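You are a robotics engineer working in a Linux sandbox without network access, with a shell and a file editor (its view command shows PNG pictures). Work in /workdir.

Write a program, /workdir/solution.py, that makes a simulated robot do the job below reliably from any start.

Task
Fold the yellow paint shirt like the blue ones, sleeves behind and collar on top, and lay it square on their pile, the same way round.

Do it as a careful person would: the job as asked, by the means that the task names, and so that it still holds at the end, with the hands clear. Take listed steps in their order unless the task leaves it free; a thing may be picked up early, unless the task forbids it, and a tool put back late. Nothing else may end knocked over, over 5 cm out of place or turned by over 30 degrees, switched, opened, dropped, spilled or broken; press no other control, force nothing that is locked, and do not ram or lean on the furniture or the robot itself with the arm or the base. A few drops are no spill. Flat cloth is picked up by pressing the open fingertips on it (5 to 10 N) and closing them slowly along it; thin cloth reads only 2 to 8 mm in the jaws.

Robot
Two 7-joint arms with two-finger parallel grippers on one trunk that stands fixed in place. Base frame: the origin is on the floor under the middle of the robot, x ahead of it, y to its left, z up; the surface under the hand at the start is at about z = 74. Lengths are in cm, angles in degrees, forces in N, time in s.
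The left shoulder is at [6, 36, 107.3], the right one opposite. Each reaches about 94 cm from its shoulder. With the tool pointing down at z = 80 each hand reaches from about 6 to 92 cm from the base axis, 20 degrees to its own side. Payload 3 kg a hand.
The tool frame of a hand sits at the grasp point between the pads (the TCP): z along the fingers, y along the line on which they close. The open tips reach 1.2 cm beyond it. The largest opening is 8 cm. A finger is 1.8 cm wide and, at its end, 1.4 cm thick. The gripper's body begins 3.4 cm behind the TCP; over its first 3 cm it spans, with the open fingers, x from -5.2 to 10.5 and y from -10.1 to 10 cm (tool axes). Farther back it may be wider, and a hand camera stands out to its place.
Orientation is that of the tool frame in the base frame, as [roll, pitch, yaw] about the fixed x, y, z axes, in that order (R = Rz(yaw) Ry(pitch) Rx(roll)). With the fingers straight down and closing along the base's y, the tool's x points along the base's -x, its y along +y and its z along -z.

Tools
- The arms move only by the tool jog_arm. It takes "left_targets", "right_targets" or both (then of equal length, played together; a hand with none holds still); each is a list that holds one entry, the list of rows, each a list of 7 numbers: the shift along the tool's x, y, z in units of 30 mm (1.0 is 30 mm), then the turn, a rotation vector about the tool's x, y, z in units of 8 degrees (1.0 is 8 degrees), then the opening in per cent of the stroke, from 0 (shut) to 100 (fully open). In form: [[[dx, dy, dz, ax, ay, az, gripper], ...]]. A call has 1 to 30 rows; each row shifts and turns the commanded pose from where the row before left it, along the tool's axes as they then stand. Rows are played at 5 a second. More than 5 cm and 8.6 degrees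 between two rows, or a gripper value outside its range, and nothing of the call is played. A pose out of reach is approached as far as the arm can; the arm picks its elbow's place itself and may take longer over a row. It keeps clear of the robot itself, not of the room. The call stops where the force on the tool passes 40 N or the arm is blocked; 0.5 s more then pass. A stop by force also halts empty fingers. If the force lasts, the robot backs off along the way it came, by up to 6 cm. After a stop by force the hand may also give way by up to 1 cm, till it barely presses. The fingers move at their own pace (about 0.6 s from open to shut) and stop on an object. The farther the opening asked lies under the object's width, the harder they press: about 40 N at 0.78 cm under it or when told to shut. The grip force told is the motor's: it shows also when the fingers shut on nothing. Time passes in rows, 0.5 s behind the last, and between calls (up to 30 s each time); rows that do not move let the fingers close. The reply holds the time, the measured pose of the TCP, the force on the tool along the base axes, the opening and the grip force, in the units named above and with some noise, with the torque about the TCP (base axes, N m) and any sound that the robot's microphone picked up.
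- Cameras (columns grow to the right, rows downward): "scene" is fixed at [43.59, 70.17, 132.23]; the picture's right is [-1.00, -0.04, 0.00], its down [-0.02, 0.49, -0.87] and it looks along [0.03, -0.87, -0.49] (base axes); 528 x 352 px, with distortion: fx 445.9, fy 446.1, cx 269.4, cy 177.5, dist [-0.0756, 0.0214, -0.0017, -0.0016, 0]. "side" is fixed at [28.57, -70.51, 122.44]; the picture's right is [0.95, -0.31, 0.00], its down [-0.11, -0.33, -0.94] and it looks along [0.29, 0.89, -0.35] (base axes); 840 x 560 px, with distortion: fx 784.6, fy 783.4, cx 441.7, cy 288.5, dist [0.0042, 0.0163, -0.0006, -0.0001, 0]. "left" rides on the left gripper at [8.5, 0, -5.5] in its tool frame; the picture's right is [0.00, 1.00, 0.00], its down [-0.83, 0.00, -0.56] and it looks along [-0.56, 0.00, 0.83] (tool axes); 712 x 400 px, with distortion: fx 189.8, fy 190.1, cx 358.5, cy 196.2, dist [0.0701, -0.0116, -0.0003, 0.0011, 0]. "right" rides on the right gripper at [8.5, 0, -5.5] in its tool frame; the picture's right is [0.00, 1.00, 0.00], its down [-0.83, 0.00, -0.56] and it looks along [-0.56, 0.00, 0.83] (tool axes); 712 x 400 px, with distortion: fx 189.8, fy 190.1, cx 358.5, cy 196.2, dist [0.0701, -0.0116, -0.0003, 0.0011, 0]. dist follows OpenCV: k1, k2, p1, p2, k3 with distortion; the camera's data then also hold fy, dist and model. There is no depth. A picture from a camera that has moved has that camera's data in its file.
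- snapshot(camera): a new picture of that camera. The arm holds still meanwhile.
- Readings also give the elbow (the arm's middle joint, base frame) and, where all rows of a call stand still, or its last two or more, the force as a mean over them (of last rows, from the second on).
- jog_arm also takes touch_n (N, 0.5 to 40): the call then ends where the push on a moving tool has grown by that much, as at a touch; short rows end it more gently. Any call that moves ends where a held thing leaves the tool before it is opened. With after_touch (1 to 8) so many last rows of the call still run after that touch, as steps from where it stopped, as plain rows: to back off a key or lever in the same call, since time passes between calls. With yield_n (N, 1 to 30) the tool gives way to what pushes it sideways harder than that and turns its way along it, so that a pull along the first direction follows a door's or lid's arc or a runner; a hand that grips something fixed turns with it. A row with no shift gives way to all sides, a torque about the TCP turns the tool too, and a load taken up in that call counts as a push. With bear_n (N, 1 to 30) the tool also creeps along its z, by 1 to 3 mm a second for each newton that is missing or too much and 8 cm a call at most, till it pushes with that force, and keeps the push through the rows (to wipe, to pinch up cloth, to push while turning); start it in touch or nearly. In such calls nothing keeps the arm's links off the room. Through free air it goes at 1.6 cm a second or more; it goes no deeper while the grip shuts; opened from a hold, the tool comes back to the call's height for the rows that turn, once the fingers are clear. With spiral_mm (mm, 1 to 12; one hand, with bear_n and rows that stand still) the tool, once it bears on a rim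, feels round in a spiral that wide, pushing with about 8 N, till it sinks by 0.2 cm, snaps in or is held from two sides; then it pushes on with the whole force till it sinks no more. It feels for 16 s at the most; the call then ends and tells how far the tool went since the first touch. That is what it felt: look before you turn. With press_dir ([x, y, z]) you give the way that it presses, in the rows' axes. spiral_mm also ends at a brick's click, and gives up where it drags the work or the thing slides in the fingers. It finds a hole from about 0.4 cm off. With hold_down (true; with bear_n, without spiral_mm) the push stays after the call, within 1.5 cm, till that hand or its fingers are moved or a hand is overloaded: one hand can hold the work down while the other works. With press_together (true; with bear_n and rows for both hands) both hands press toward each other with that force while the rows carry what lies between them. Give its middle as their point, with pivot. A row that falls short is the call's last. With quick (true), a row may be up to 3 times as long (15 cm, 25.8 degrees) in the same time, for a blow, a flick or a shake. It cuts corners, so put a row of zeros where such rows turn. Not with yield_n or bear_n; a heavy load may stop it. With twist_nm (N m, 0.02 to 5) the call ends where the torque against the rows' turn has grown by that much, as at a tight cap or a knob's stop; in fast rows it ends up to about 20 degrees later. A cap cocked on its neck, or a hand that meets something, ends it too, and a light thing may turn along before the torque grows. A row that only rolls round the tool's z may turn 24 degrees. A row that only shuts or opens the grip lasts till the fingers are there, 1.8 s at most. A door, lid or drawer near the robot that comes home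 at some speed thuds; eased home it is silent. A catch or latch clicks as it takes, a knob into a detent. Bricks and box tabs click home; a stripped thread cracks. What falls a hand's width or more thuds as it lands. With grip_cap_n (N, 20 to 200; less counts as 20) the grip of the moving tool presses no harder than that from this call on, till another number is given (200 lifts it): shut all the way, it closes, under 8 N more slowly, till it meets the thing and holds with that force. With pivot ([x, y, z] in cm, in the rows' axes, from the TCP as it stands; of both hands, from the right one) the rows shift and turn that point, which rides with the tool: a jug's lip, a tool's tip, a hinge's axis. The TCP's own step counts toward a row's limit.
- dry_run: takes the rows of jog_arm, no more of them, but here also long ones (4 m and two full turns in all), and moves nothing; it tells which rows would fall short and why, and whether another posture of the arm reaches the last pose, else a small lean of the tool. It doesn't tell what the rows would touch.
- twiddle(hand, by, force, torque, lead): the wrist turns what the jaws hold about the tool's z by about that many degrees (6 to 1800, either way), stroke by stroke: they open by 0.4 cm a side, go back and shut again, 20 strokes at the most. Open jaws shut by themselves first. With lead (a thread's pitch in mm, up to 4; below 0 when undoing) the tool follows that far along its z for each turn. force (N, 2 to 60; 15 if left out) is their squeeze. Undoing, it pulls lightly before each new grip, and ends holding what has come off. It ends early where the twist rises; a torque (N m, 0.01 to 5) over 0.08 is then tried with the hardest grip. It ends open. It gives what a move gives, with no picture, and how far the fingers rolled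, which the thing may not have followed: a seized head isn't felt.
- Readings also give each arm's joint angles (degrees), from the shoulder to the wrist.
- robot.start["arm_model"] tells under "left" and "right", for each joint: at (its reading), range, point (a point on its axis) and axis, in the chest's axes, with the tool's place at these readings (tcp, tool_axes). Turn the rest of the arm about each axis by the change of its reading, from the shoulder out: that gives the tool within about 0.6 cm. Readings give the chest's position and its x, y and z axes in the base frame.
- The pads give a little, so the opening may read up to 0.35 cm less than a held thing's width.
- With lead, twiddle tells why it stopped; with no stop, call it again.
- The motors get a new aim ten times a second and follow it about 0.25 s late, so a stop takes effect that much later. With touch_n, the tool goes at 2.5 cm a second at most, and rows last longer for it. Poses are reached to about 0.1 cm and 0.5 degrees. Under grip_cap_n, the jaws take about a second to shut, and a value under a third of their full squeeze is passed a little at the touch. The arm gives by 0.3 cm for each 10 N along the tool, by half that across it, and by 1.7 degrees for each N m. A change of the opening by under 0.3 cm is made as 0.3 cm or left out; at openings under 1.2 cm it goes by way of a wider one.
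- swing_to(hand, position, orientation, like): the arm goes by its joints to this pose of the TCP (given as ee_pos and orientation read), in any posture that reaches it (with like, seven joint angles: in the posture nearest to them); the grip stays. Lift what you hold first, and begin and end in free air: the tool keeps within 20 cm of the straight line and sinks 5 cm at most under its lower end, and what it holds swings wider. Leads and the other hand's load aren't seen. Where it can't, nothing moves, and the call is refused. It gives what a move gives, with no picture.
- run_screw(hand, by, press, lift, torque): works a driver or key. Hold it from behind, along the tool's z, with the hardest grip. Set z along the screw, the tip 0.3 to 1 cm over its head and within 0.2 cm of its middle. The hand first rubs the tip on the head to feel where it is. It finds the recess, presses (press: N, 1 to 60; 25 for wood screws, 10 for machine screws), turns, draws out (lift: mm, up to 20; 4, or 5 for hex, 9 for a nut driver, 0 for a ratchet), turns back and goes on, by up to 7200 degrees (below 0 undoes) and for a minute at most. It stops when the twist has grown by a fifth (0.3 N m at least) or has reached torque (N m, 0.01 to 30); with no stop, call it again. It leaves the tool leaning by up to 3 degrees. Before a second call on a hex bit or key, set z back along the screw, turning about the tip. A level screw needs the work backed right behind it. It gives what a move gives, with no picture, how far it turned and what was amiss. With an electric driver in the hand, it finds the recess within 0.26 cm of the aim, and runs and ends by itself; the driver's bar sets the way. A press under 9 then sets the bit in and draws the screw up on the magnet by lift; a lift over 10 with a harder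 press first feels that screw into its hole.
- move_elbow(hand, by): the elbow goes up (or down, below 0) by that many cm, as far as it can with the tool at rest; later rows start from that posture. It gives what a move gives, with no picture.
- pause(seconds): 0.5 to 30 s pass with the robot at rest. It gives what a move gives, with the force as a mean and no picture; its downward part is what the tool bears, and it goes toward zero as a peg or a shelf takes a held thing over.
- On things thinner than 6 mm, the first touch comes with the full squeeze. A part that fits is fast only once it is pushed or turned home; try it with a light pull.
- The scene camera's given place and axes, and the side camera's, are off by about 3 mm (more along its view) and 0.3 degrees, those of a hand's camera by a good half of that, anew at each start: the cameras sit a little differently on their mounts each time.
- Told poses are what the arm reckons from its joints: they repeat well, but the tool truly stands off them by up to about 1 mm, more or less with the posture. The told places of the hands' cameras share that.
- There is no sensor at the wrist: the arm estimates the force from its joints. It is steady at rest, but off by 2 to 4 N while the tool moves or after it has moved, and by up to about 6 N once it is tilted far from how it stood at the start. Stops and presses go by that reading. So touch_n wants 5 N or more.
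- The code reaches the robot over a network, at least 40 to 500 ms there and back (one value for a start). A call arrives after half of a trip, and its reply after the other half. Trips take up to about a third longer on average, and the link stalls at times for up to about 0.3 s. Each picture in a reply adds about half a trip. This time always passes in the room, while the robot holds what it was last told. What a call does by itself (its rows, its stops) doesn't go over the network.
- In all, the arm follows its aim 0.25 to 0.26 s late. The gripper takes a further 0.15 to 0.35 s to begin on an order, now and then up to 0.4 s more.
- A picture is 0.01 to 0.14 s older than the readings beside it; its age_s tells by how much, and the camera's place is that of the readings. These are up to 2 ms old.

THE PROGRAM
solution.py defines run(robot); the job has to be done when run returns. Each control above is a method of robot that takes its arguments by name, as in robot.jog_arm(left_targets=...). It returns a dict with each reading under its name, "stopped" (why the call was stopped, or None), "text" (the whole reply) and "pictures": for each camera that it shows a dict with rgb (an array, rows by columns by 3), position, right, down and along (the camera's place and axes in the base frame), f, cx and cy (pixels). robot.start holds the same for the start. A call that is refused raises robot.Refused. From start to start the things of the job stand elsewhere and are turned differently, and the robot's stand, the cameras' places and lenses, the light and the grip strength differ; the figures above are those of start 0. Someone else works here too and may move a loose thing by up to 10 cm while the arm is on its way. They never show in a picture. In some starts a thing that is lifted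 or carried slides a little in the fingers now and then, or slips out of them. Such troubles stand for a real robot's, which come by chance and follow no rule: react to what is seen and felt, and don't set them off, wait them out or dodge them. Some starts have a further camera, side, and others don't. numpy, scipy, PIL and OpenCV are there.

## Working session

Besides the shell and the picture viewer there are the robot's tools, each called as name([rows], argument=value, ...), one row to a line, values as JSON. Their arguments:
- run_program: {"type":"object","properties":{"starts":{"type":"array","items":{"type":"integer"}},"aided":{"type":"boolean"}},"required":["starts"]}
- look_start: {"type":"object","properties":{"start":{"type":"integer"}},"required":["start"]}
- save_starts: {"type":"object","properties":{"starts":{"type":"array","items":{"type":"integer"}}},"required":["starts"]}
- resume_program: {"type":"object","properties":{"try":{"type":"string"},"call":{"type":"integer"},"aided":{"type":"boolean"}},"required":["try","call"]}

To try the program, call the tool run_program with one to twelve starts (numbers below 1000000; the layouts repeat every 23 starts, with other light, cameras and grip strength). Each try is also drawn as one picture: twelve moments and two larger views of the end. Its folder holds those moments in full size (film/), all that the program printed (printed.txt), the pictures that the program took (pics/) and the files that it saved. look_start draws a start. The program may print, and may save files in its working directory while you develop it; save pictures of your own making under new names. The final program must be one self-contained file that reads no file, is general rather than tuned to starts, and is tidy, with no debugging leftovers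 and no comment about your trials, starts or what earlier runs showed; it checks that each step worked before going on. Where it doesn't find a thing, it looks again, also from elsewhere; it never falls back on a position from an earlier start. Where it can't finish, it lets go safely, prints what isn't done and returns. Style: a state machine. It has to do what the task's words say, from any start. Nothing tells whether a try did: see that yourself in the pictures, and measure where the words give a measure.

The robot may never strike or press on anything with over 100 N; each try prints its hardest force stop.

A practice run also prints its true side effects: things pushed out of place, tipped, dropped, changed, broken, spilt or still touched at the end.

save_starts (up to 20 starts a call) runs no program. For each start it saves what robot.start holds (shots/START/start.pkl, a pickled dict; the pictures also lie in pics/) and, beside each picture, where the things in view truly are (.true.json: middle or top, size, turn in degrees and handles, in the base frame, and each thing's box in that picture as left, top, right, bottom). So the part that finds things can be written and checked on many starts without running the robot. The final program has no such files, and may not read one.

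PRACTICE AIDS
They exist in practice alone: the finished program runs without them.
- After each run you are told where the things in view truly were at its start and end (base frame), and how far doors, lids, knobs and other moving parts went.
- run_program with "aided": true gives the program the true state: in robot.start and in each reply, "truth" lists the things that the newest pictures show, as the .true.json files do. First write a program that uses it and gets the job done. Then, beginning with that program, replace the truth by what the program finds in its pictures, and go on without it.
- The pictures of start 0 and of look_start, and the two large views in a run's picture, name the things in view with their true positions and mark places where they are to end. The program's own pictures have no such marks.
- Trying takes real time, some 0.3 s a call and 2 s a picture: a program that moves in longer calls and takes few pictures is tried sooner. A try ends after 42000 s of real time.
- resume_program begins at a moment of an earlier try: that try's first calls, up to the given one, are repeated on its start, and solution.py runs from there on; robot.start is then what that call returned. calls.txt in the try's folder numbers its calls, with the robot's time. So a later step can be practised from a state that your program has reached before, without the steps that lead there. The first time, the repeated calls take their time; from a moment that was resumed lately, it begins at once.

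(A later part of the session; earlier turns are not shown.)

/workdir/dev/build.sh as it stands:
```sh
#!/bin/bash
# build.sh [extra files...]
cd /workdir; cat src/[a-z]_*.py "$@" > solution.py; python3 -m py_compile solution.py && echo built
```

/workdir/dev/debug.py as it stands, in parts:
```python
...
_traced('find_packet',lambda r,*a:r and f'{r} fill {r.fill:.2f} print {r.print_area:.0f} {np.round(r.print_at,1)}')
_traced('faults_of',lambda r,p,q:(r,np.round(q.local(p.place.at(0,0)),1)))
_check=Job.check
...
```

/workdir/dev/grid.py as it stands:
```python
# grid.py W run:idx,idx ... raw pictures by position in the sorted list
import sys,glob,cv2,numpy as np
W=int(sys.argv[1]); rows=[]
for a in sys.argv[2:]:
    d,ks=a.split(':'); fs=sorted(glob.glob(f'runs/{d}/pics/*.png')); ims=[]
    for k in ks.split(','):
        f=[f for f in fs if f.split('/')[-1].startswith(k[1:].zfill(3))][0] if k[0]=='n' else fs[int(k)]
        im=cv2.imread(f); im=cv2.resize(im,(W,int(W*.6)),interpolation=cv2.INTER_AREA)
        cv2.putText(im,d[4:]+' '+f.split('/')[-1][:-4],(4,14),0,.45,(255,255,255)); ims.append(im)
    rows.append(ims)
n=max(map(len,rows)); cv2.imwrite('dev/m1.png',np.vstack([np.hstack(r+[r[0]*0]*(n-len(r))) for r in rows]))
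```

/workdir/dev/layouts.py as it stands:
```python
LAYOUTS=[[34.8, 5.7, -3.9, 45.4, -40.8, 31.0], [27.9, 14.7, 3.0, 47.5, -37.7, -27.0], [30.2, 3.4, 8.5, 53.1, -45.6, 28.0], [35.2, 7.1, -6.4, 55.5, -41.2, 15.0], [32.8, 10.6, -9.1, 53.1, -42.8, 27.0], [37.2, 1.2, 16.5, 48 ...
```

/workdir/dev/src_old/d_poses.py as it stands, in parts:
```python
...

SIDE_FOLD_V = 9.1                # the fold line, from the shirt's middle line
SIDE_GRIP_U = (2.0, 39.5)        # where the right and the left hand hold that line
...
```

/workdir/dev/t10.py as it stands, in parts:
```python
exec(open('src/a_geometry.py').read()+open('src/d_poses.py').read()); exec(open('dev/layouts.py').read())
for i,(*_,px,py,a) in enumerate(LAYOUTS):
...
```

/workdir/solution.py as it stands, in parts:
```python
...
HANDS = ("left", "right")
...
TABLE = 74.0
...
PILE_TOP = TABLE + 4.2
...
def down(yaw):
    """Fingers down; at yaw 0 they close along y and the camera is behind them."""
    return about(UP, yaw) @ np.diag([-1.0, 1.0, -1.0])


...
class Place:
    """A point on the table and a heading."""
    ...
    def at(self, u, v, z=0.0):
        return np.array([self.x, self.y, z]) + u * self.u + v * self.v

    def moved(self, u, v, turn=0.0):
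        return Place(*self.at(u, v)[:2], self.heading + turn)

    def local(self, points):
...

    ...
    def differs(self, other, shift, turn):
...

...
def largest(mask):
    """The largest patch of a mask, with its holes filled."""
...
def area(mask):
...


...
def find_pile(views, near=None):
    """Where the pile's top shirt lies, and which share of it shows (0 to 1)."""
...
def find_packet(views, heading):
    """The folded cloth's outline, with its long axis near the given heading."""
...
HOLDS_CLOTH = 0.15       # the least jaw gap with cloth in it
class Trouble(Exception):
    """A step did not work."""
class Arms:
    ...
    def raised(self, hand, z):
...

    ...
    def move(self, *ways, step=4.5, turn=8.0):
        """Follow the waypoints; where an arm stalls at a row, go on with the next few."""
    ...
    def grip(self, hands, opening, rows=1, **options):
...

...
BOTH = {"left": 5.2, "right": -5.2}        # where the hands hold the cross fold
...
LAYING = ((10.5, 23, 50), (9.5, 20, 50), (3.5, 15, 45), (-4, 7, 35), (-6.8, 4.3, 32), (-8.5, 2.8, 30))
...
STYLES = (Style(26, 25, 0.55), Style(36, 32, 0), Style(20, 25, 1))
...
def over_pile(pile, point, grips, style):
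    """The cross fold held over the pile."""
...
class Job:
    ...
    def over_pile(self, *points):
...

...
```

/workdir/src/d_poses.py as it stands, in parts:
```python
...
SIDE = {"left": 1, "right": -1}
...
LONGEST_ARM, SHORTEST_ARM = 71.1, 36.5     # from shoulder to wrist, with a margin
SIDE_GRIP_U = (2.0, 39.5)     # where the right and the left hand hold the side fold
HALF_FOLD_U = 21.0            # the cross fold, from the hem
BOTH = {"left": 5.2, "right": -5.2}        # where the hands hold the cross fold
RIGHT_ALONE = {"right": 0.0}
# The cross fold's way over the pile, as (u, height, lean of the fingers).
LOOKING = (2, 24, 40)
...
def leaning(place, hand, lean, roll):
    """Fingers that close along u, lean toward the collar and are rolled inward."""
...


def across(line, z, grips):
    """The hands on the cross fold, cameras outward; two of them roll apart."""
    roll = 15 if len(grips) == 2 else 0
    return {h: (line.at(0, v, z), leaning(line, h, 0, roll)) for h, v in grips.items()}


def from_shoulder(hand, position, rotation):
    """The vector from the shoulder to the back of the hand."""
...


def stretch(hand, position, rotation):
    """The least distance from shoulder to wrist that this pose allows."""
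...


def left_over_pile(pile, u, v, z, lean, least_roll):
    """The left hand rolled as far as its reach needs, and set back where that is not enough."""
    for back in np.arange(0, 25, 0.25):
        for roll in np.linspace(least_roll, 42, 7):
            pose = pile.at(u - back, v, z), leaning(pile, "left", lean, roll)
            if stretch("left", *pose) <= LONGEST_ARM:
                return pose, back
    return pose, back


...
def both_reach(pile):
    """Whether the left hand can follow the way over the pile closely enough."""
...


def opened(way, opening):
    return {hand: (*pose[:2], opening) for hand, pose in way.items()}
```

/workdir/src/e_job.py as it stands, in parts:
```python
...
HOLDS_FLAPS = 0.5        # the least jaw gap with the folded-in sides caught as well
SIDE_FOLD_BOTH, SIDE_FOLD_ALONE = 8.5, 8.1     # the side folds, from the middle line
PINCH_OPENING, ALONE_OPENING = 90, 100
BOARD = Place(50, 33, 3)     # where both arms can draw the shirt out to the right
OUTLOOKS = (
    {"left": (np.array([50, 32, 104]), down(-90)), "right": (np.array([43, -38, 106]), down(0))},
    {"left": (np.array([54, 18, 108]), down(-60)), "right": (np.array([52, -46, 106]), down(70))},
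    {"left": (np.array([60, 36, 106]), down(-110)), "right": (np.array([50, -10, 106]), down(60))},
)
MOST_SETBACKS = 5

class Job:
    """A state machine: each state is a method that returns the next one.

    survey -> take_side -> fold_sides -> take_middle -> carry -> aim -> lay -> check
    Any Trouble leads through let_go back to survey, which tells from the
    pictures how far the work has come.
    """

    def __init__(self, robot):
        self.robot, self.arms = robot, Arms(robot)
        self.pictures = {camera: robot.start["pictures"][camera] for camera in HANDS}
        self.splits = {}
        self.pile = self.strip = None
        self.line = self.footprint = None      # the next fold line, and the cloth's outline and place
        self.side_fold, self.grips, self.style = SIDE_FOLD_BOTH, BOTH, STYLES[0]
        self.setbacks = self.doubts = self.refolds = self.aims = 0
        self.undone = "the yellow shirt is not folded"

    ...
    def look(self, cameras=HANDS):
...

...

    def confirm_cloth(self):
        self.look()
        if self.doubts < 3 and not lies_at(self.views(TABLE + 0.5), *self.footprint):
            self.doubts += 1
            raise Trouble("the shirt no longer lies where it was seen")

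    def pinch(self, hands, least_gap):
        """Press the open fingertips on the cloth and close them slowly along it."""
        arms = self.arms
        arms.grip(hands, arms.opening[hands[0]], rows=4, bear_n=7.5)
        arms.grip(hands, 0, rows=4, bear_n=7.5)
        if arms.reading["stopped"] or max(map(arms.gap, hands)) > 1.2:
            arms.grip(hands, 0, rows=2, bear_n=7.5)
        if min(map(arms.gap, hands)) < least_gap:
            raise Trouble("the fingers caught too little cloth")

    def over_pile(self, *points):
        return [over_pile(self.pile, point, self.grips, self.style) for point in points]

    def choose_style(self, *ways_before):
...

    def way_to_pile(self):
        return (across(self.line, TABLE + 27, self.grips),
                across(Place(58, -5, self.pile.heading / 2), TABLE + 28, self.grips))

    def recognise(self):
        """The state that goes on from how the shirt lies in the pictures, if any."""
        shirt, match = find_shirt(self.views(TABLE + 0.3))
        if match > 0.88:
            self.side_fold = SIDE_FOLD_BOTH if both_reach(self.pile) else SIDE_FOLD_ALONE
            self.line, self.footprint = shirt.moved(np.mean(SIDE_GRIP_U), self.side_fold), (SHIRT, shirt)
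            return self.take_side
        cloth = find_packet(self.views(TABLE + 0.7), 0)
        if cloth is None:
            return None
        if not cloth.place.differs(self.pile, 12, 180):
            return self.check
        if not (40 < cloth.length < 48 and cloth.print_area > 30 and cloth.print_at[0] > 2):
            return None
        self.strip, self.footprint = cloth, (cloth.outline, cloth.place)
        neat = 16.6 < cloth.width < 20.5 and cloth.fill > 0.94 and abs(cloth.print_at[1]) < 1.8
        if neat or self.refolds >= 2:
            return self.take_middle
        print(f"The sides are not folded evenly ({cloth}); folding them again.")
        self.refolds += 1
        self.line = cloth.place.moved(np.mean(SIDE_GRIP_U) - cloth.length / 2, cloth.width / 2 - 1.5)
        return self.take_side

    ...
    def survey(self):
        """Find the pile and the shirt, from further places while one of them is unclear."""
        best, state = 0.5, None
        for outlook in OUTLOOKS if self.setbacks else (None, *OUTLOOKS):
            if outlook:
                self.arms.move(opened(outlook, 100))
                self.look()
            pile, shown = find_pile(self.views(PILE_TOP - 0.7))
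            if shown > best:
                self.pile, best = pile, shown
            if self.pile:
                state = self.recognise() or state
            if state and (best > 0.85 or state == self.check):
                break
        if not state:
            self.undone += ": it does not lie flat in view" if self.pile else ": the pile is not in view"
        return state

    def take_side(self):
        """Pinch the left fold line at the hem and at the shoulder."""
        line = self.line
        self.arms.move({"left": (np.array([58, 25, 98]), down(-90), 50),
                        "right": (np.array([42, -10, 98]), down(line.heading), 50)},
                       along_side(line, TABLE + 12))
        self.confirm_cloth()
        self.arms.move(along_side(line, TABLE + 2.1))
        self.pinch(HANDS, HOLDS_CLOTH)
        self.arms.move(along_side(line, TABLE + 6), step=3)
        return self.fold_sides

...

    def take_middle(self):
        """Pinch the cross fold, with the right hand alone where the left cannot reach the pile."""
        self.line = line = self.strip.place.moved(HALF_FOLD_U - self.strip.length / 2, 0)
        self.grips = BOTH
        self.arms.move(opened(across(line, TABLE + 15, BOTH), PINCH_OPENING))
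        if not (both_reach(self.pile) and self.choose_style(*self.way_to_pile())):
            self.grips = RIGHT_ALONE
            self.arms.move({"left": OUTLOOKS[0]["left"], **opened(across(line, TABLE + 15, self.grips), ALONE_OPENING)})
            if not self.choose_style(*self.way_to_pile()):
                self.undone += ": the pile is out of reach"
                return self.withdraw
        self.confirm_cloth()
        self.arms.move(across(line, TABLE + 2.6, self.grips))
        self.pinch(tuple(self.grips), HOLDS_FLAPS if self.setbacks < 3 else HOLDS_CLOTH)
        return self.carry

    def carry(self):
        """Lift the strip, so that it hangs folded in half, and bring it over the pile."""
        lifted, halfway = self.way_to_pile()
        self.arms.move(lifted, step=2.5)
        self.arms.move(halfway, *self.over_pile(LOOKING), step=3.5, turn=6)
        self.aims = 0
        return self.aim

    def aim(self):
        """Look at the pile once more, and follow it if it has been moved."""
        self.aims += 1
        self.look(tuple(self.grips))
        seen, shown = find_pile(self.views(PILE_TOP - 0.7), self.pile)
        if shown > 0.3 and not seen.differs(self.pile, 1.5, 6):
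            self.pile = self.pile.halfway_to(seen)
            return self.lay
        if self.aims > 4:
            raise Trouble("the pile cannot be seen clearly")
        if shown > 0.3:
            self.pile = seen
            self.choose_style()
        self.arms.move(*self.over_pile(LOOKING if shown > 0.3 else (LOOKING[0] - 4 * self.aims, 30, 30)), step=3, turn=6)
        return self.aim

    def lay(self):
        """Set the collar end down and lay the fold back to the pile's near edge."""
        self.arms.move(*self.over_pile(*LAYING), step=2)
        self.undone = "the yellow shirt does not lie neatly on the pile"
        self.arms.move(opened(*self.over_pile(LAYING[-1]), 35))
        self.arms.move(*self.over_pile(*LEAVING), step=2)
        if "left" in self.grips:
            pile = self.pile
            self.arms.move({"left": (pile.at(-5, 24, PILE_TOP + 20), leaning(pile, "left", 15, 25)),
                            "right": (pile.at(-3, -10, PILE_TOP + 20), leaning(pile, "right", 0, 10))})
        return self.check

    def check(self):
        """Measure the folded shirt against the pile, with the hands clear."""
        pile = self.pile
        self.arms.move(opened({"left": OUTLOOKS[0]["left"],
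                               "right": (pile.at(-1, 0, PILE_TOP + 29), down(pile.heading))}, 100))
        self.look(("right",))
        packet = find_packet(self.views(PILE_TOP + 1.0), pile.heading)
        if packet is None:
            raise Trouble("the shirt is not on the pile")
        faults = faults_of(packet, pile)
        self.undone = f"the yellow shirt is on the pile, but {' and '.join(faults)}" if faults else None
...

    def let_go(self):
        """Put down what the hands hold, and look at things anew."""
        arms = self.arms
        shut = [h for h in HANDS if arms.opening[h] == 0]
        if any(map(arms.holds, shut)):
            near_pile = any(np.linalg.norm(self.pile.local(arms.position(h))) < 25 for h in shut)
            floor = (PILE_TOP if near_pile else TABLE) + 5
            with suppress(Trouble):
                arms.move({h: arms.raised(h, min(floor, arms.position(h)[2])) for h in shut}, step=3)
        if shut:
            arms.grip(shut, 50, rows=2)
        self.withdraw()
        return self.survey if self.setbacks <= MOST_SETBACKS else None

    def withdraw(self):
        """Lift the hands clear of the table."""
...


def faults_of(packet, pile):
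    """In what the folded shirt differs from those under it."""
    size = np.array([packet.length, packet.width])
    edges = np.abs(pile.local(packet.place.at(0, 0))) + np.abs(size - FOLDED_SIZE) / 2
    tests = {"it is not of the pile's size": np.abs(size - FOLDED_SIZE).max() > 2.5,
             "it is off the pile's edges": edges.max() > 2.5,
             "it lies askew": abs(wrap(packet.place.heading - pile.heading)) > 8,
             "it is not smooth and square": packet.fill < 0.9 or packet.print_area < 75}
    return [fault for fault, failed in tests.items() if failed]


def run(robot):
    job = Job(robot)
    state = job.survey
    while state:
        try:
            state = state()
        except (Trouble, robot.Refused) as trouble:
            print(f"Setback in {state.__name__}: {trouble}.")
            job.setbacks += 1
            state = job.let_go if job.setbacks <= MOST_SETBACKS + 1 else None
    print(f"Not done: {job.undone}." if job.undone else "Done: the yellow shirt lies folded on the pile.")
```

run_program(starts=[14,15], aided=true)

```text
start 14: the program ran to its end; ended at 89 s after 51 calls; force stops 0; side effects: none; picture: runs/019_start14/film.png
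truly, at the start (base frame, cm): yellow paint shirt middle [52.3, 2.6, 74.2], its own corners (two of the hem, then the upper outer ends) [[29.4, 19.7, 74.2], [28.9, -13.6, 74.2], [63.4, -22.8, 74.3], [64.2, 27.6, 74.3]], the middle of its top edge [72.6, 2.3, 74.2], 100% lying open; folded blue paint shirt middle [54.1, -46.3, 77.1], turned -107.0 degrees; folded blue paint shirt middle [55.1, -46.2, 75.0], turned -109.0 degrees
truly, at the end (base frame, cm): yellow paint shirt middle [52.3, 2.6, 74.2], its own corners (two of the hem, then the upper outer ends) [[29.4, 19.7, 74.2], [28.9, -13.6, 74.2], [63.4, -22.8, 74.3], [64.2, 27.6, 74.3]], the middle of its top edge [72.6, 2.3, 74.2], 100% lying open; folded blue paint shirt middle [50.2, -46.5, 77.1], turned -130.0 degrees; folded blue paint shirt middle [50.9, -46.4, 75.0], turned -130.0 degrees

start 15: the program ran to its end; ended at 83 s after 52 calls; force stops 0; side effects: none; picture: runs/019_start15/film.png
truly, at the start (base frame, cm): yellow paint shirt middle [54.2, 0.7, 74.2], its own corners (two of the hem, then the upper outer ends) [[30.8, 17.0, 74.2], [31.3, -16.3, 74.2], [66.1, -24.3, 74.3], [65.3, 26.1, 74.3]], the middle of its top edge [74.5, 1.0, 74.2], 100% lying open; folded blue paint shirt middle [60.7, -50.6, 77.1], turned -85.0 degrees; folded blue paint shirt middle [61.9, -49.9, 75.0], turned -87.0 degrees
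truly, at the end (base frame, cm): yellow paint shirt middle [54.2, 0.7, 74.2], its own corners (two of the hem, then the upper outer ends) [[30.8, 17.0, 74.2], [31.3, -16.3, 74.2], [66.1, -24.3, 74.3], [65.3, 26.1, 74.3]], the middle of its top edge [74.5, 1.0, 74.2], 100% lying open; folded blue paint shirt middle [57.1, -52.1, 77.1], turned -107.0 degrees; folded blue paint shirt middle [58.0, -52.3, 75.0], turned -107.0 degrees
```

```bash
cd /workdir && for s in 14 15; do cat runs/019_start$s/log.txt; done; python3 dev/grid.py 500 019_start15:5,6,7,8 019_start14:5,6,7,8
```

```text
-1 15 75.9 1.5 [53.72, -47.79, 75.91] [-180.0, 14.9, -107.2] [-0.8, -1.2, -0.5] [0.35, -0.2, 0.11] [-6.7, 28.7, -6.5, 132.9, 47.6, 24.7, -129.8]
     [([56.4, -38.1, 77.1], -15.0, 0), ([57.2, -38.4, 75.0], -16.0, 0)]
1 -45 75.75 11.0 [59.29, -27.42, 75.68] [-179.9, -45.0, -104.9] [0.9, 0.1, 1.1] [0.12, -0.12, 0.07] [18.9, 43.9, 0.9, 104.8, -40.0, 66.9, -27.4]
     [([56.4, -38.1, 77.1], -15.0, 0), ([57.2, -38.4, 75.0], -16.0, 0)]
1 -45 75.75 8.0 [58.53, -30.2, 75.96] [-179.7, -45.0, -105.4] [3.9, 4.9, 6.5] [0.0, 0.06, -0.02] [17.3, 41.7, -0.3, 108.8, -41.4, 64.4, -27.4]
     [([55.5, -40.5, 77.1], -17.0, 0), ([56.3, -40.6, 75.0], -18.0, 0)]
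1 -45 75.75 5.0 [57.78, -33.03, 76.04] [-180.0, -44.9, -104.9] [3.8, 7.1, 13.6] [0.03, 0.01, 0.04] [15.7, 39.8, -1.5, 112.4, -43.2, 61.7, -28.0]
     [([54.8, -43.2, 77.1], -17.0, 0), ([55.7, -43.4, 75.0], -18.0, 0)]
1 -45 75.75 2.0 [57.06, -35.92, 76.07] [-179.9, -45.0, -105.0] [4.1, 11.0, 20.6] [-0.14, 0.04, -0.09] [14.2, 38.4, -3.0, 115.5, -45.1, 59.1, -28.3]
     [([54.1, -46.1, 77.1], -17.0, 0), ([55.0, -46.3, 75.0], -18.0, 0)]
     [([54.1, -46.1, 77.1], -17.0, 0), ([55.0, -46.3, 75.0], -18.0, 0)]
-1 15 75.9 1.5 [53.57, -47.49, 75.75] [-179.7, 14.7, -106.9] [-0.7, -0.6, -0.2] [0.17, -0.13, 0.1] [-5.7, 28.8, -6.9, 133.2, 48.9, 24.2, -130.8]
     [([56.6, -38.0, 77.1], -16.0, 0), ([57.4, -38.2, 75.0], -16.0, 0)]
1 -35 75.8 11.0 [59.58, -27.48, 75.85] [180.0, -35.2, -105.9] [2.2, 1.3, 1.4] [-0.04, -0.03, -0.16] [17.3, 40.1, -0.7, 109.7, -35.0, 56.5, -30.8]
     [([56.4, -38.2, 77.1], -16.0, 0), ([57.2, -38.4, 75.0], -16.0, 0)]
1 -35 75.8 8.0 [58.84, -30.31, 75.74] [180.0, -35.2, -106.0] [1.0, 1.9, 1.0] [0.03, -0.04, 0.12] [15.8, 38.5, -1.9, 113.2, -36.6, 53.8, -31.3]
     [([55.4, -40.6, 77.1], -19.0, 0), ([56.2, -40.7, 75.0], -19.0, 0)]
1 -35 75.8 5.0 [58.04, -33.2, 75.74] [-179.8, -34.8, -106.0] [1.3, 1.4, 1.6] [0.13, 0.0, -0.06] [14.1, 36.7, -3.3, 116.9, -38.3, 50.6, -31.8]
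     [([54.6, -43.5, 77.1], -19.0, 0), ([55.4, -43.6, 75.0], -19.0, 0)]
1 -35 75.8 2.0 [57.1, -36.11, 75.83] [-179.8, -34.8, -106.0] [1.8, 1.1, 1.0] [0.08, -0.08, -0.12] [12.5, 35.2, -4.8, 120.1, -40.2, 48.1, -32.4]
     [([53.8, -46.5, 77.1], -19.0, 0), ([54.6, -46.5, 75.0], -19.0, 0)]
     [([53.8, -46.5, 77.1], -19.0, 0), ([54.6, -46.5, 75.0], -19.0, 0)]
-1 15 75.9 1.5 [53.34, -47.97, 75.88] [180.0, 14.7, -108.7] [0.1, -0.2, -0.4] [0.13, -0.1, 0.06] [-4.7, 28.6, -8.5, 133.4, 49.9, 24.7, -130.2]
     [([56.5, -38.5, 77.1], -17.0, 0), ([57.4, -38.7, 75.0], -17.0, 0)]
1 -45 76.2 11.0 [59.72, -28.0, 76.25] [179.9, -44.9, -106.9] [2.5, 0.9, 1.5] [0.05, -0.13, -0.12] [19.3, 43.9, -0.5, 103.7, -37.7, 67.7, -28.3]
     [([56.5, -38.5, 77.1], -17.0, 0), ([57.4, -38.7, 75.0], -17.0, 0)]
1 -45 76.2 8.0 [58.9, -30.79, 76.36] [179.4, -44.9, -106.4] [2.8, 4.6, 4.7] [-0.02, 0.25, -0.22] [17.8, 41.8, -1.6, 107.7, -39.2, 65.2, -28.9]
     [([55.3, -40.7, 77.1], -21.0, 0), ([56.1, -40.7, 75.0], -21.0, 0)]
1 -45 76.2 5.0 [58.05, -33.52, 76.34] [179.7, -44.9, -107.0] [4.1, 5.6, 8.9] [0.16, 0.4, -0.21] [16.3, 40.1, -2.8, 111.3, -40.6, 62.6, -28.8]
     [([53.0, -43.5, 77.1], -30.0, 0), ([53.8, -43.2, 75.0], -30.0, 0)]
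1 -45 76.2 2.0 [57.09, -36.58, 76.33] [179.9, -45.1, -106.8] [2.1, 5.7, 10.9] [0.12, 0.34, -0.33] [14.9, 38.4, -4.4, 115.1, -43.0, 59.6, -28.9]
     [([50.2, -46.5, 77.1], -40.0, 0), ([50.9, -46.4, 75.0], -40.0, 0)]
     [([50.2, -46.5, 77.1], -40.0, 0), ([50.9, -46.4, 75.0], -40.0, 0)]
-1 15 75.9 1.5 [60.84, -52.04, 75.77] [180.0, 15.0, -85.0] [0.1, 0.5, 0.0] [0.01, 0.22, 0.26] [-10.0, 37.9, -8.4, 114.0, 31.5, 38.6, -138.5]
     [([59.8, -42.1, 77.1], 7.0, 0), ([60.9, -41.2, 75.0], 6.0, 0)]
1 -45 76.2 11.0 [58.39, -31.13, 76.23] [179.7, -44.9, -82.9] [-0.7, -0.7, -0.6] [0.11, 0.24, -0.2] [20.9, 36.6, -5.0, 119.4, -57.5, 51.1, -32.2]
     [([59.8, -42.1, 77.1], 7.0, 0), ([60.9, -41.2, 75.0], 6.0, 0)]
1 -45 76.2 8.0 [58.85, -34.24, 76.32] [179.4, -45.0, -82.5] [-1.2, 0.4, 3.3] [-0.11, 0.4, -0.11] [19.0, 36.2, -6.7, 120.3, -59.6, 49.0, -33.2]
     [([59.6, -44.8, 77.1], 3.0, 0), ([60.8, -44.2, 75.0], 3.0, 0)]
1 -45 76.2 5.0 [59.29, -37.02, 76.3] [179.9, -45.2, -82.9] [-1.0, 3.0, 4.0] [-0.34, 0.51, -0.18] [17.5, 36.2, -8.5, 120.8, -61.9, 46.9, -33.3]
     [([58.8, -48.2, 77.1], -5.0, 0), ([59.7, -48.4, 75.0], -6.0, 0)]
1 -45 76.2 2.0 [59.59, -40.04, 76.26] [179.8, -45.3, -82.9] [1.1, 3.1, 7.9] [-0.24, 0.74, -0.38] [15.6, 36.4, -10.3, 121.1, -64.1, 44.6, -34.1]
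     [([57.5, -51.8, 77.1], -15.0, 0), ([58.3, -52.1, 75.0], -15.0, 0)]
     [([57.4, -51.8, 77.1], -14.0, 0), ([58.3, -52.2, 75.0], -15.0, 0)]
-1 15 75.9 1.5 [57.04, -53.16, 75.86] [-180.0, 14.9, -103.9] [-1.2, -2.1, 0.1] [0.22, 0.16, 0.05] [-6.7, 34.1, -12.6, 122.7, 43.8, 32.6, -132.5]
     [([59.6, -43.6, 77.1], -13.0, 0), ([60.5, -44.0, 75.0], -13.0, 0)]
1 -45 75.75 11.0 [62.14, -32.88, 75.73] [179.8, -44.9, -102.8] [0.4, 0.8, -3.2] [-0.31, 0.41, -0.01] [22.5, 45.1, -9.6, 104.2, -37.5, 60.7, -35.4]
     [([59.5, -43.7, 77.1], -13.0, 0), ([60.4, -44.1, 75.0], -13.0, 0)]
1 -45 75.75 8.0 [61.43, -35.6, 76.0] [180.0, -45.0, -102.8] [0.2, 3.7, 2.7] [-0.34, 0.19, -0.13] [21.3, 43.3, -10.9, 107.6, -39.2, 58.2, -35.5]
     [([58.5, -45.9, 77.1], -16.0, 0), ([59.4, -46.2, 75.0], -16.0, 0)]
1 -45 75.75 5.0 [60.81, -38.52, 76.08] [-179.4, -45.2, -103.5] [1.2, 6.6, 8.6] [-0.47, 0.3, -0.11] [20.0, 42.1, -12.5, 110.4, -41.2, 55.5, -35.4]
     [([58.0, -48.9, 77.1], -16.0, 0), ([58.9, -49.1, 75.0], -15.0, 0)]
1 -45 75.75 2.0 [60.24, -41.32, 76.12] [-179.1, -45.1, -103.5] [1.3, 11.6, 19.6] [-0.51, -0.2, 0.03] [18.5, 41.1, -14.0, 112.9, -43.2, 52.7, -35.6]
     [([57.5, -51.7, 77.1], -16.0, 0), ([58.4, -51.9, 75.0], -15.0, 0)]
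     [([57.5, -51.7, 77.1], -15.0, 0), ([58.4, -51.9, 75.0], -15.0, 0)]
-1 15 75.9 1.5 [57.16, -53.17, 75.9] [179.9, 14.9, -105.2] [-0.9, -0.7, 0.4] [-0.19, -0.06, 0.08] [-6.6, 34.1, -12.6, 122.7, 44.1, 32.4, -131.5]
     [([59.6, -43.5, 77.1], -14.0, 0), ([60.5, -43.9, 75.0], -14.0, 0)]
1 -30 75.8 11.0 [62.25, -32.93, 75.84] [-179.9, -29.9, -104.0] [-2.0, -0.8, -3.5] [-0.12, 0.15, -0.06] [20.6, 40.1, -11.8, 111.5, -27.8, 45.6, -42.8]
     [([59.5, -43.7, 77.1], -14.0, 0), ([60.4, -44.1, 75.0], -14.0, 0)]
1 -30 75.8 8.0 [61.6, -35.7, 75.74] [-179.9, -29.9, -104.4] [-1.2, 1.0, -2.2] [-0.15, 0.17, -0.03] [19.0, 39.2, -12.9, 113.9, -28.9, 43.4, -43.7]
     [([58.5, -46.1, 77.1], -17.0, 0), ([59.4, -46.3, 75.0], -17.0, 0)]
1 -30 75.8 5.0 [60.73, -38.62, 75.82] [179.6, -30.3, -103.6] [-2.1, -0.2, -1.9] [0.01, -0.05, 0.04] [17.4, 38.0, -14.2, 116.5, -30.6, 41.3, -45.1]
     [([57.8, -49.1, 77.1], -17.0, 0), ([58.7, -49.3, 75.0], -17.0, 0)]
1 -30 75.8 2.0 [60.1, -41.63, 75.77] [-179.9, -30.0, -103.9] [-1.1, 0.3, -1.1] [-0.18, 0.13, -0.11] [15.5, 37.3, -15.6, 118.6, -32.2, 38.4, -46.1]
     [([57.1, -52.1, 77.1], -17.0, 0), ([58.0, -52.3, 75.0], -17.0, 0)]
     [([57.1, -52.1, 77.1], -17.0, 0), ([58.0, -52.3, 75.0], -17.0, 0)]
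```

View /workdir/dev/m1.png

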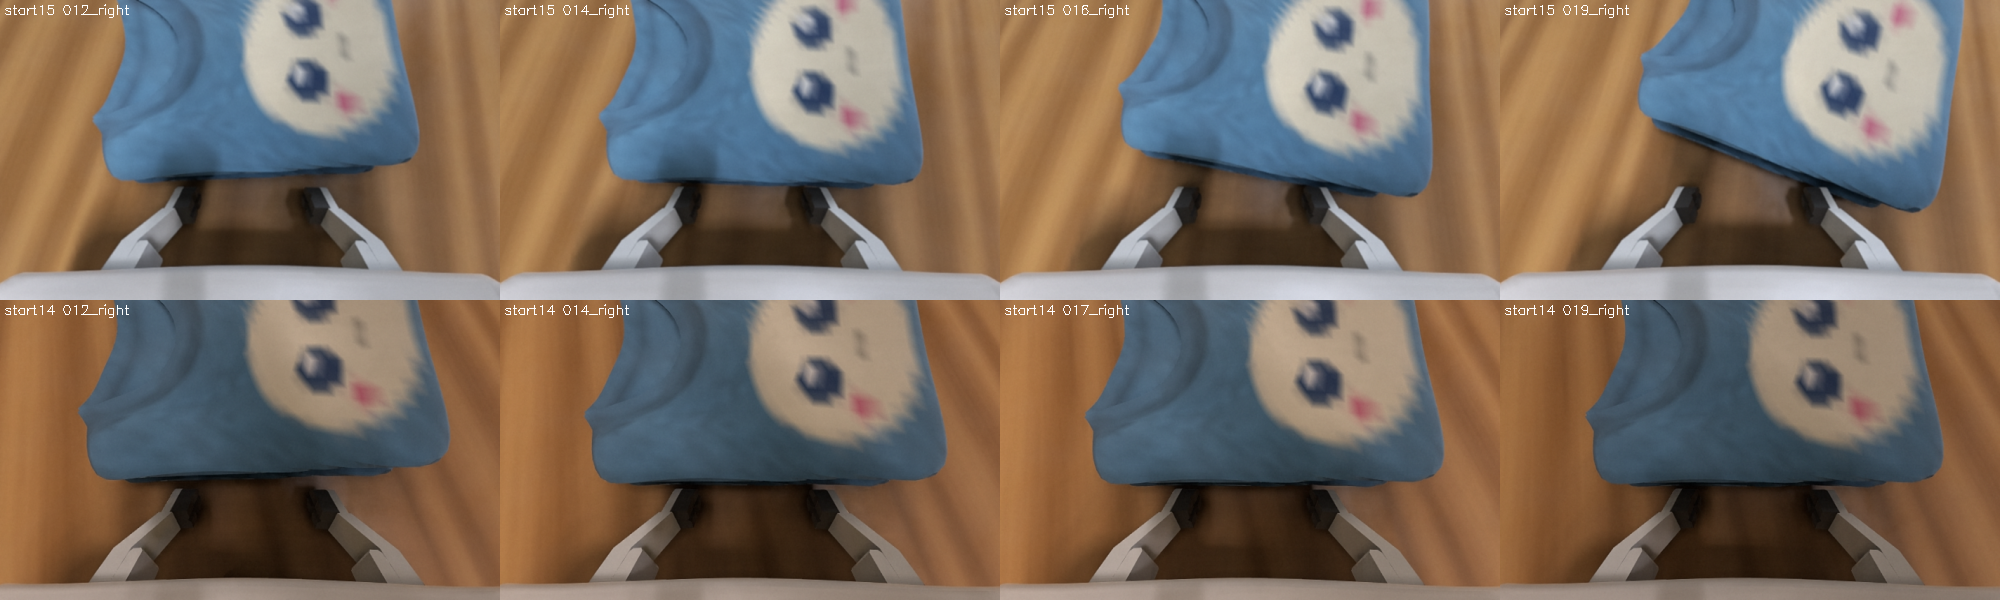

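```bash
cd /workdir && dev/build.sh dev/layouts.py && python3 - <<'E'
from solution import *
def short(pile):
    return np.array([u - pile.local(over_pile(pile,(u,*r),BOTH,STYLES[0])["left"][0])[0] for u,*r in LAYING])
for i,L in enumerate(LAYOUTS):
    p=Place(*L[3:]); s=short(p)
    print(i,L[3:],np.round(s,1), [next(d for d in np.arange(0,30,.5) if short(p.moved(0,d)).max()<m) for m in (3.8,2,1,.1)])
E
```

```text
built
0 [45.4, -40.8, 31.0] [-0. -0. -0. -0. -0. -0.] [np.float64(0.0), np.float64(0.0), np.float64(0.0), np.float64(0.0)]
1 [47.5, -37.7, -27.0] [-0.  0. -0.  0.  0. -0.] [np.float64(0.0), np.float64(0.0), np.float64(0.0), np.float64(0.0)]
2 [53.1, -45.6, 28.0] [ 0.  0.  0.  0. -0.  0.] [np.float64(0.0), np.float64(0.0), np.float64(0.0), np.float64(0.0)]
3 [55.5, -41.2, 15.0] [-0.  0. -0. -0.  0.  0.] [np.float64(0.0), np.float64(0.0), np.float64(0.0), np.float64(0.0)]
4 [53.1, -42.8, 27.0] [ 0.  0.  0.  0. -0.  0.] [np.float64(0.0), np.float64(0.0), np.float64(0.0), np.float64(0.0)]
5 [48.1, -35.0, -27.0] [-0.  0. -0.  0. -0.  0.] [np.float64(0.0), np.float64(0.0), np.float64(0.0), np.float64(0.0)]
6 [43.7, -43.1, -4.0] [ 0.  0.  0. -0.  0.  0.] [np.float64(0.0), np.float64(0.0), np.float64(0.0), np.float64(0.0)]
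7 [49.5, -37.3, 25.0] [-0.  0. -0. -0. -0.  0.] [np.float64(0.0), np.float64(0.0), np.float64(0.0), np.float64(0.0)]
8 [52.9, -41.6, -3.0] [-0.  0. -0. -0. -0. -0.] [np.float64(0.0), np.float64(0.0), np.float64(0.0), np.float64(0.0)]
9 [47.5, -37.7, 0.0] [ 0.  0.  0.  0. -0.  0.] [np.float64(0.0), np.float64(0.0), np.float64(0.0), np.float64(0.0)]
10 [43.3, -48.7, -5.0] [ 0.8  0.3  0.   0.  -0.   0. ] [np.float64(0.0), np.float64(0.0), np.float64(0.0), np.float64(0.5)]
11 [50.0, -44.2, -10.0] [ 2.   1.3  0.  -0.   0.   0. ] [np.float64(0.0), np.float64(0.5), np.float64(1.0), np.float64(2.0)]
12 [45.1, -36.7, -10.0] [ 0.  0.  0. -0.  0.  0.] [np.float64(0.0), np.float64(0.0), np.float64(0.0), np.float64(0.0)]
13 [51.4, -38.4, 1.0] [-0. -0. -0.  0. -0. -0.] [np.float64(0.0), np.float64(0.0), np.float64(0.0), np.float64(0.0)]
14 [54.1, -46.3, -17.0] [ 8.7  8.   2.7 -0.  -0.  -0. ] [np.float64(7.0), np.float64(10.0), np.float64(11.5), np.float64(13.0)]
15 [60.7, -50.6, 5.0] [21.2 20.8 16.2 14.  13.  12.8] [np.float64(9.5), np.float64(11.0), np.float64(11.5), np.float64(12.5)]
16 [53.8, -41.3, 26.0] [0. 0. 0. 0. 0. 0.] [np.float64(0.0), np.float64(0.0), np.float64(0.0), np.float64(0.0)]
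17 [53.7, -36.7, -23.0] [ 0.5 -0.   0.   0.   0.   0. ] [np.float64(0.0), np.float64(0.0), np.float64(0.0), np.float64(1.0)]
18 [47.0, -44.4, 13.0] [ 0.  0. -0.  0. -0.  0.] [np.float64(0.0), np.float64(0.0), np.float64(0.0), np.float64(0.0)]
19 [52.8, -39.5, -18.0] [ 1.2  0.2 -0.  -0.  -0.  -0. ] [np.float64(0.0), np.float64(0.0), np.float64(0.5), np.float64(2.0)]
20 [42.6, -40.3, 15.0] [ 0. -0. -0. -0.  0.  0.] [np.float64(0.0), np.float64(0.0), np.float64(0.0), np.float64(0.0)]
21 [42.6, -40.2, 3.0] [ 0.  0.  0.  0. -0.  0.] [np.float64(0.0), np.float64(0.0), np.float64(0.0), np.float64(0.0)]
22 [51.5, -39.3, -20.0] [ 0.5  0.  -0.   0.   0.   0. ] [np.float64(0.0), np.float64(0.0), np.float64(0.0), np.float64(1.0)]
```

```bash
cd /workdir && cp -r src dev/src_016 && python3 - <<'E'
import re
p='src/d_poses.py'; s=open(p).read()
s=s.replace('''HALF_FOLD_U = 21.0            # the cross fold, from the hem
BOTH = {"left": 5.2, "right": -5.2}        # where the hands hold the cross fold
RIGHT_ALONE = {"right": 0.0}
''','''SIDE_FOLD_V = 8.5             # the side folds, from the middle line
CROSS_FOLD_U = 20.4           # the cross fold, from the hem
CROSS_GRIP_V = 5.2            # where the hands hold it, from the middle line
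''')
s=s.replace('''def across(line, z, grips):
    """The hands on the cross fold, cameras outward; two of them roll apart."""
    roll = 15 if len(grips) == 2 else 0
    return {h: (line.at(0, v, z), leaning(line, h, 0, roll)) for h, v in grips.items()}
''','''def across(line, z):
    """The hands on the cross fold, cameras outward and rolled apart."""
    return {h: (line.at(0, SIDE[h] * CROSS_GRIP_V, z), leaning(line, h, 0, 15)) for h in HANDS}
''')
i=s.index('def left_over_pile'); j=s.index('def opened')
s=s[:i]+'''def left_over_pile(pile, point, style):
    """The left hand rolled as far as its reach needs, and by how much it must still be set back."""
    u, height, lean = point
    lean = lean if height > 10 else lean * style.lean
    for back in np.arange(0, 25, 0.25):
        for roll in np.linspace(style.left_roll, 42, 7):
            pose = pile.at(u - back, CROSS_GRIP_V, PILE_TOP + height), leaning(pile, "left", lean, roll)
            if stretch("left", *pose) <= LONGEST_ARM:
                return pose, back
    return pose, back


def over_pile(pile, point, style):
    """The cross fold held over the pile."""
    u, height, lean = point
    left, back = left_over_pile(pile, point, style)
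    position = pile.at(u - back, -CROSS_GRIP_V, PILE_TOP + height)
    for right_lean in np.linspace(min(lean, 30), 0, 13):
        right = position, leaning(pile, "right", right_lean, style.right_roll)
        if np.linalg.norm(from_shoulder("right", *right)) >= SHORTEST_ARM:
            break
    return {"left": left, "right": right}


def shortfall(pile):
    """By how much the left hand falls short of the way over the pile."""
    return max(left_over_pile(pile, point, STYLES[0])[1] for point in LAYING)


'''+s[j:]
open(p,'w').write(s)

p='src/e_job.py'; s=open(p).read()
s=s.replace('''SIDE_FOLD_BOTH, SIDE_FOLD_ALONE = 8.5, 8.1     # the side folds, from the middle line
PINCH_OPENING, ALONE_OPENING = 90, 100
''','')
s=s.replace('MOST_SETBACKS = 5','MOST_SETBACKS, MOST_SLIDES = 5, 3')
s=s.replace('''    survey -> take_side -> fold_sides -> take_middle -> carry -> aim -> lay -> check
    Any Trouble leads through let_go back to survey, which tells from the
    pictures how far the work has come.
''','''    survey -> take_side -> fold_sides -> take_middle -> carry -> aim -> lay -> check -> finish
    A pile beyond the left hand's reach is slid nearer by fetch_pile and back by finish.
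    Any Trouble leads through let_go back to survey, which tells from the
    pictures how far the work has come.
''')
s=s.replace('''        self.side_fold, self.grips, self.style = SIDE_FOLD_BOTH, BOTH, STYLES[0]
        self.setbacks = self.doubts = self.refolds = self.aims = 0
''','''        self.home = None        # where a fetched pile belongs
        self.seat = None        # the pile's place as seen from the shirt on it
        self.style = STYLES[0]
        self.setbacks = self.doubts = self.refolds = self.aims = self.fetches = self.returns = 0
''')
s=s.replace('''    def confirm_cloth(self):''','''    def view_pile(self, z):
        """Look straight down on the pile, with the left hand out of the way."""
        self.arms.move(opened({"left": OUTLOOKS[0]["left"],
                               "right": (self.pile.at(-1, 0, PILE_TOP + 29), down(self.pile.heading))}, 100))
        self.look(("right",))
        return self.views(z)

    def locate_pile(self):
        pile, shown = find_pile(self.view_pile(PILE_TOP - 0.7))
        if shown < 0.7:
            raise Trouble("the pile is not where it was seen")
        self.pile = pile

    def confirm_cloth(self):''')
s=s.replace('''    def pinch(self, hands, least_gap):
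        """Press the open fingertips on the cloth and close them slowly along it."""
        arms = self.arms
        arms.grip(hands, arms.opening[hands[0]], rows=4, bear_n=7.5)
        arms.grip(hands, 0, rows=4, bear_n=7.5)
        if arms.reading["stopped"] or max(map(arms.gap, hands)) > 1.2:
            arms.grip(hands, 0, rows=2, bear_n=7.5)
        if min(map(arms.gap, hands)) < least_gap:
            raise Trouble("the fingers caught too little cloth")
''','''    def pinch(self, least_gap):
        """Press the open fingertips on the cloth and close them slowly along it."""
        arms = self.arms
        arms.grip(HANDS, arms.opening["left"], rows=4, bear_n=7.5)
        arms.grip(HANDS, 0, rows=4, bear_n=7.5)
        if arms.reading["stopped"] or max(map(arms.gap, HANDS)) > 1.2:
            arms.grip(HANDS, 0, rows=2, bear_n=7.5)
        if min(map(arms.gap, HANDS)) < least_gap:
            raise Trouble("the fingers caught too little cloth")

    def slide_pile(self, goal):
        """Push the pile sideways to the goal, with both fingertips of the right hand at its foot."""
        start = goal.local(self.pile.at(0, 0))[1]
        side = np.sign(start)
        rotation = leaning(goal, "right", 0, 15 if side < 0 else -32)

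        def beside(v, gap, height):
            return {"right": (goal.at(0, v + side * (10.3 + gap), TABLE + height), rotation, 100)}

        self.arms.move(beside(start, 4.5, 20))
        self.arms.move(beside(start, 4.5, 4), beside(start, 3.5, 1.75), step=2.5)
        self.arms.move(beside(0, 0, 1.75), step=0.7)
        self.pile = goal
        self.arms.move(beside(0, 4, 3), beside(0, 4.5, 20), step=3)
''')
s=s.replace('over_pile(self.pile, point, self.grips, self.style)','over_pile(self.pile, point, self.style)')
s=s.replace('''        return (across(self.line, TABLE + 27, self.grips),
                across(Place(58, -5, self.pile.heading / 2), TABLE + 28, self.grips))''','''        return across(self.line, TABLE + 27), across(Place(58, -5, self.pile.heading / 2), TABLE + 28)''')
s=s.replace('''            self.side_fold = SIDE_FOLD_BOTH if both_reach(self.pile) else SIDE_FOLD_ALONE
''','')
s=s.replace('self.side_fold','SIDE_FOLD_V')
s=s.replace('''            self.undone += ": it does not lie flat in view" if self.pile else ": the pile is not in view"
        return state''','''            self.undone += ": it does not lie flat in view" if self.pile else ": the pile is not in view"
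        return state or self.finish''')
s=s.replace('self.pinch(HANDS, HOLDS_CLOTH)','self.pinch(HOLDS_CLOTH)')
i=s.index('    def take_middle'); j=s.index('    def carry')
s=s[:i]+'''    def fetch_pile(self):
        """Slide the pile to the left till both hands can reach over it."""
        self.fetches += 1
        self.locate_pile()
        self.home = self.home or self.pile
        goals = [self.pile.moved(0, shift) for shift in range(4, 21)]
        self.slide_pile(next((goal for goal in goals if shortfall(goal) < 1), goals[-1]))
        self.locate_pile()
        return self.take_middle

    def take_middle(self):
        """Pinch the cross fold through all its layers."""
        self.line = line = self.strip.place.moved(CROSS_FOLD_U - self.strip.length / 2, 0)
        reachable = shortfall(self.pile) < 2.8
        if reachable:
            self.arms.move(opened(across(line, TABLE + 15), 90))
            reachable = self.choose_style(*self.way_to_pile())
        if not reachable and self.fetches < MOST_SLIDES:
            return self.fetch_pile
        if not reachable:
            self.undone += ": the pile is out of reach"
            return self.finish
        self.confirm_cloth()
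        self.arms.move(across(line, TABLE + 2.6))
        self.pinch(HOLDS_FLAPS if self.setbacks < 3 else HOLDS_CLOTH)
        return self.carry

'''+s[j:]
s=s.replace('self.look(tuple(self.grips))','self.look()')
i=s.index('        if "left" in self.grips:'); j=s.index('    def let_go')
s=s[:i]+'''        pile = self.pile
        self.arms.move({"left": (np.array([pile.x, pile.y + 24, PILE_TOP + 20]), leaning(pile, "left", 15, 25)),
                        "right": (pile.at(-3, -10, PILE_TOP + 20), leaning(pile, "right", 0, 10))})
        return self.check

    def check(self):
        """Measure the folded shirt against the pile, with the hands clear."""
        views = self.view_pile(PILE_TOP + 1.0)
        packet = find_packet(views, self.pile.heading)
        if packet is None:
            raise Trouble("the shirt is not on the pile")
        if self.seat:
            self.pile = packet.place.moved(*self.seat)
        self.seat = (*packet.place.local(self.pile.at(0, 0)), self.pile.heading - packet.place.heading)
        faults = faults_of(packet, self.pile, area(largest(views[0].blue)))
        self.undone = f"the yellow shirt is on the pile, but {' and '.join(faults)}" if faults else None
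        print(f"The folded shirt measures {packet}; the pile is at {self.pile}.")
        return self.finish

    def finish(self):
        """Slide a fetched pile back to where it stood, and leave the hands clear."""
        self.withdraw()
        if not self.pile_is_away() or self.returns >= MOST_SLIDES:
            return None
        self.returns += 1
        self.slide_pile(self.home)
        if self.seat:
            return self.check
        self.locate_pile()
        return self.finish

'''+s[j:]
s=s.replace('''    def recognise(self):''','''    def pile_is_away(self):
        return self.home is not None and self.pile.differs(self.home, 3, 15)

    def recognise(self):''')
s=s.replace('return self.survey if self.setbacks <= MOST_SETBACKS else None','return self.survey if self.setbacks <= MOST_SETBACKS else self.finish')
s=s.replace('''        with suppress(Trouble):
            arms.move({h: arms.raised(h, max(TABLE + 22, arms.position(h)[2])) for h in HANDS})
''','''        low = [h for h in HANDS if arms.position(h)[2] < TABLE + 20]
        if low:
            with suppress(Trouble):
                arms.move({h: arms.raised(h, TABLE + 22) for h in low})
''')
s=s.replace('def faults_of(packet, pile):','def faults_of(packet, pile, uncovered):')
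s=s.replace('edges.max() > 2.5,','edges.max() > 2.5 or uncovered > 60,')
s=s.replace('''    print(f"Not done: {job.undone}." if job.undone else "Done: the yellow shirt lies folded on the pile.")''',
'''    undone = "; ".join(filter(None, [job.undone, job.pile_is_away() and "the pile is not back in its place"]))
    print(f"Not done: {undone}." if undone else "Done: the yellow shirt lies folded on the pile.")''')
open(p,'w').write(s)
p='dev/debug.py'; s=open(p).read()
s=s.replace("lambda r,p,q:(r,np.round(q.local(p.place.at(0,0)),1))","lambda r,p,q,b:(r,np.round(q.local(p.place.at(0,0)),1),b)")
open(p,'w').write(s)
E
dev/build.sh dev/debug.py && python3 -m pyflakes solution.py 2>/dev/null; grep -n "grips\|BOTH\|HALF_FOLD\|both_reach" solution.py; python3 -c "
from solution import *
print(shortfall(Place(60.7,-50.6,5)), shortfall(Place(50,-44.2,-10)))"; rm -f log.txt
```

```text
built
21.25 2.0
```

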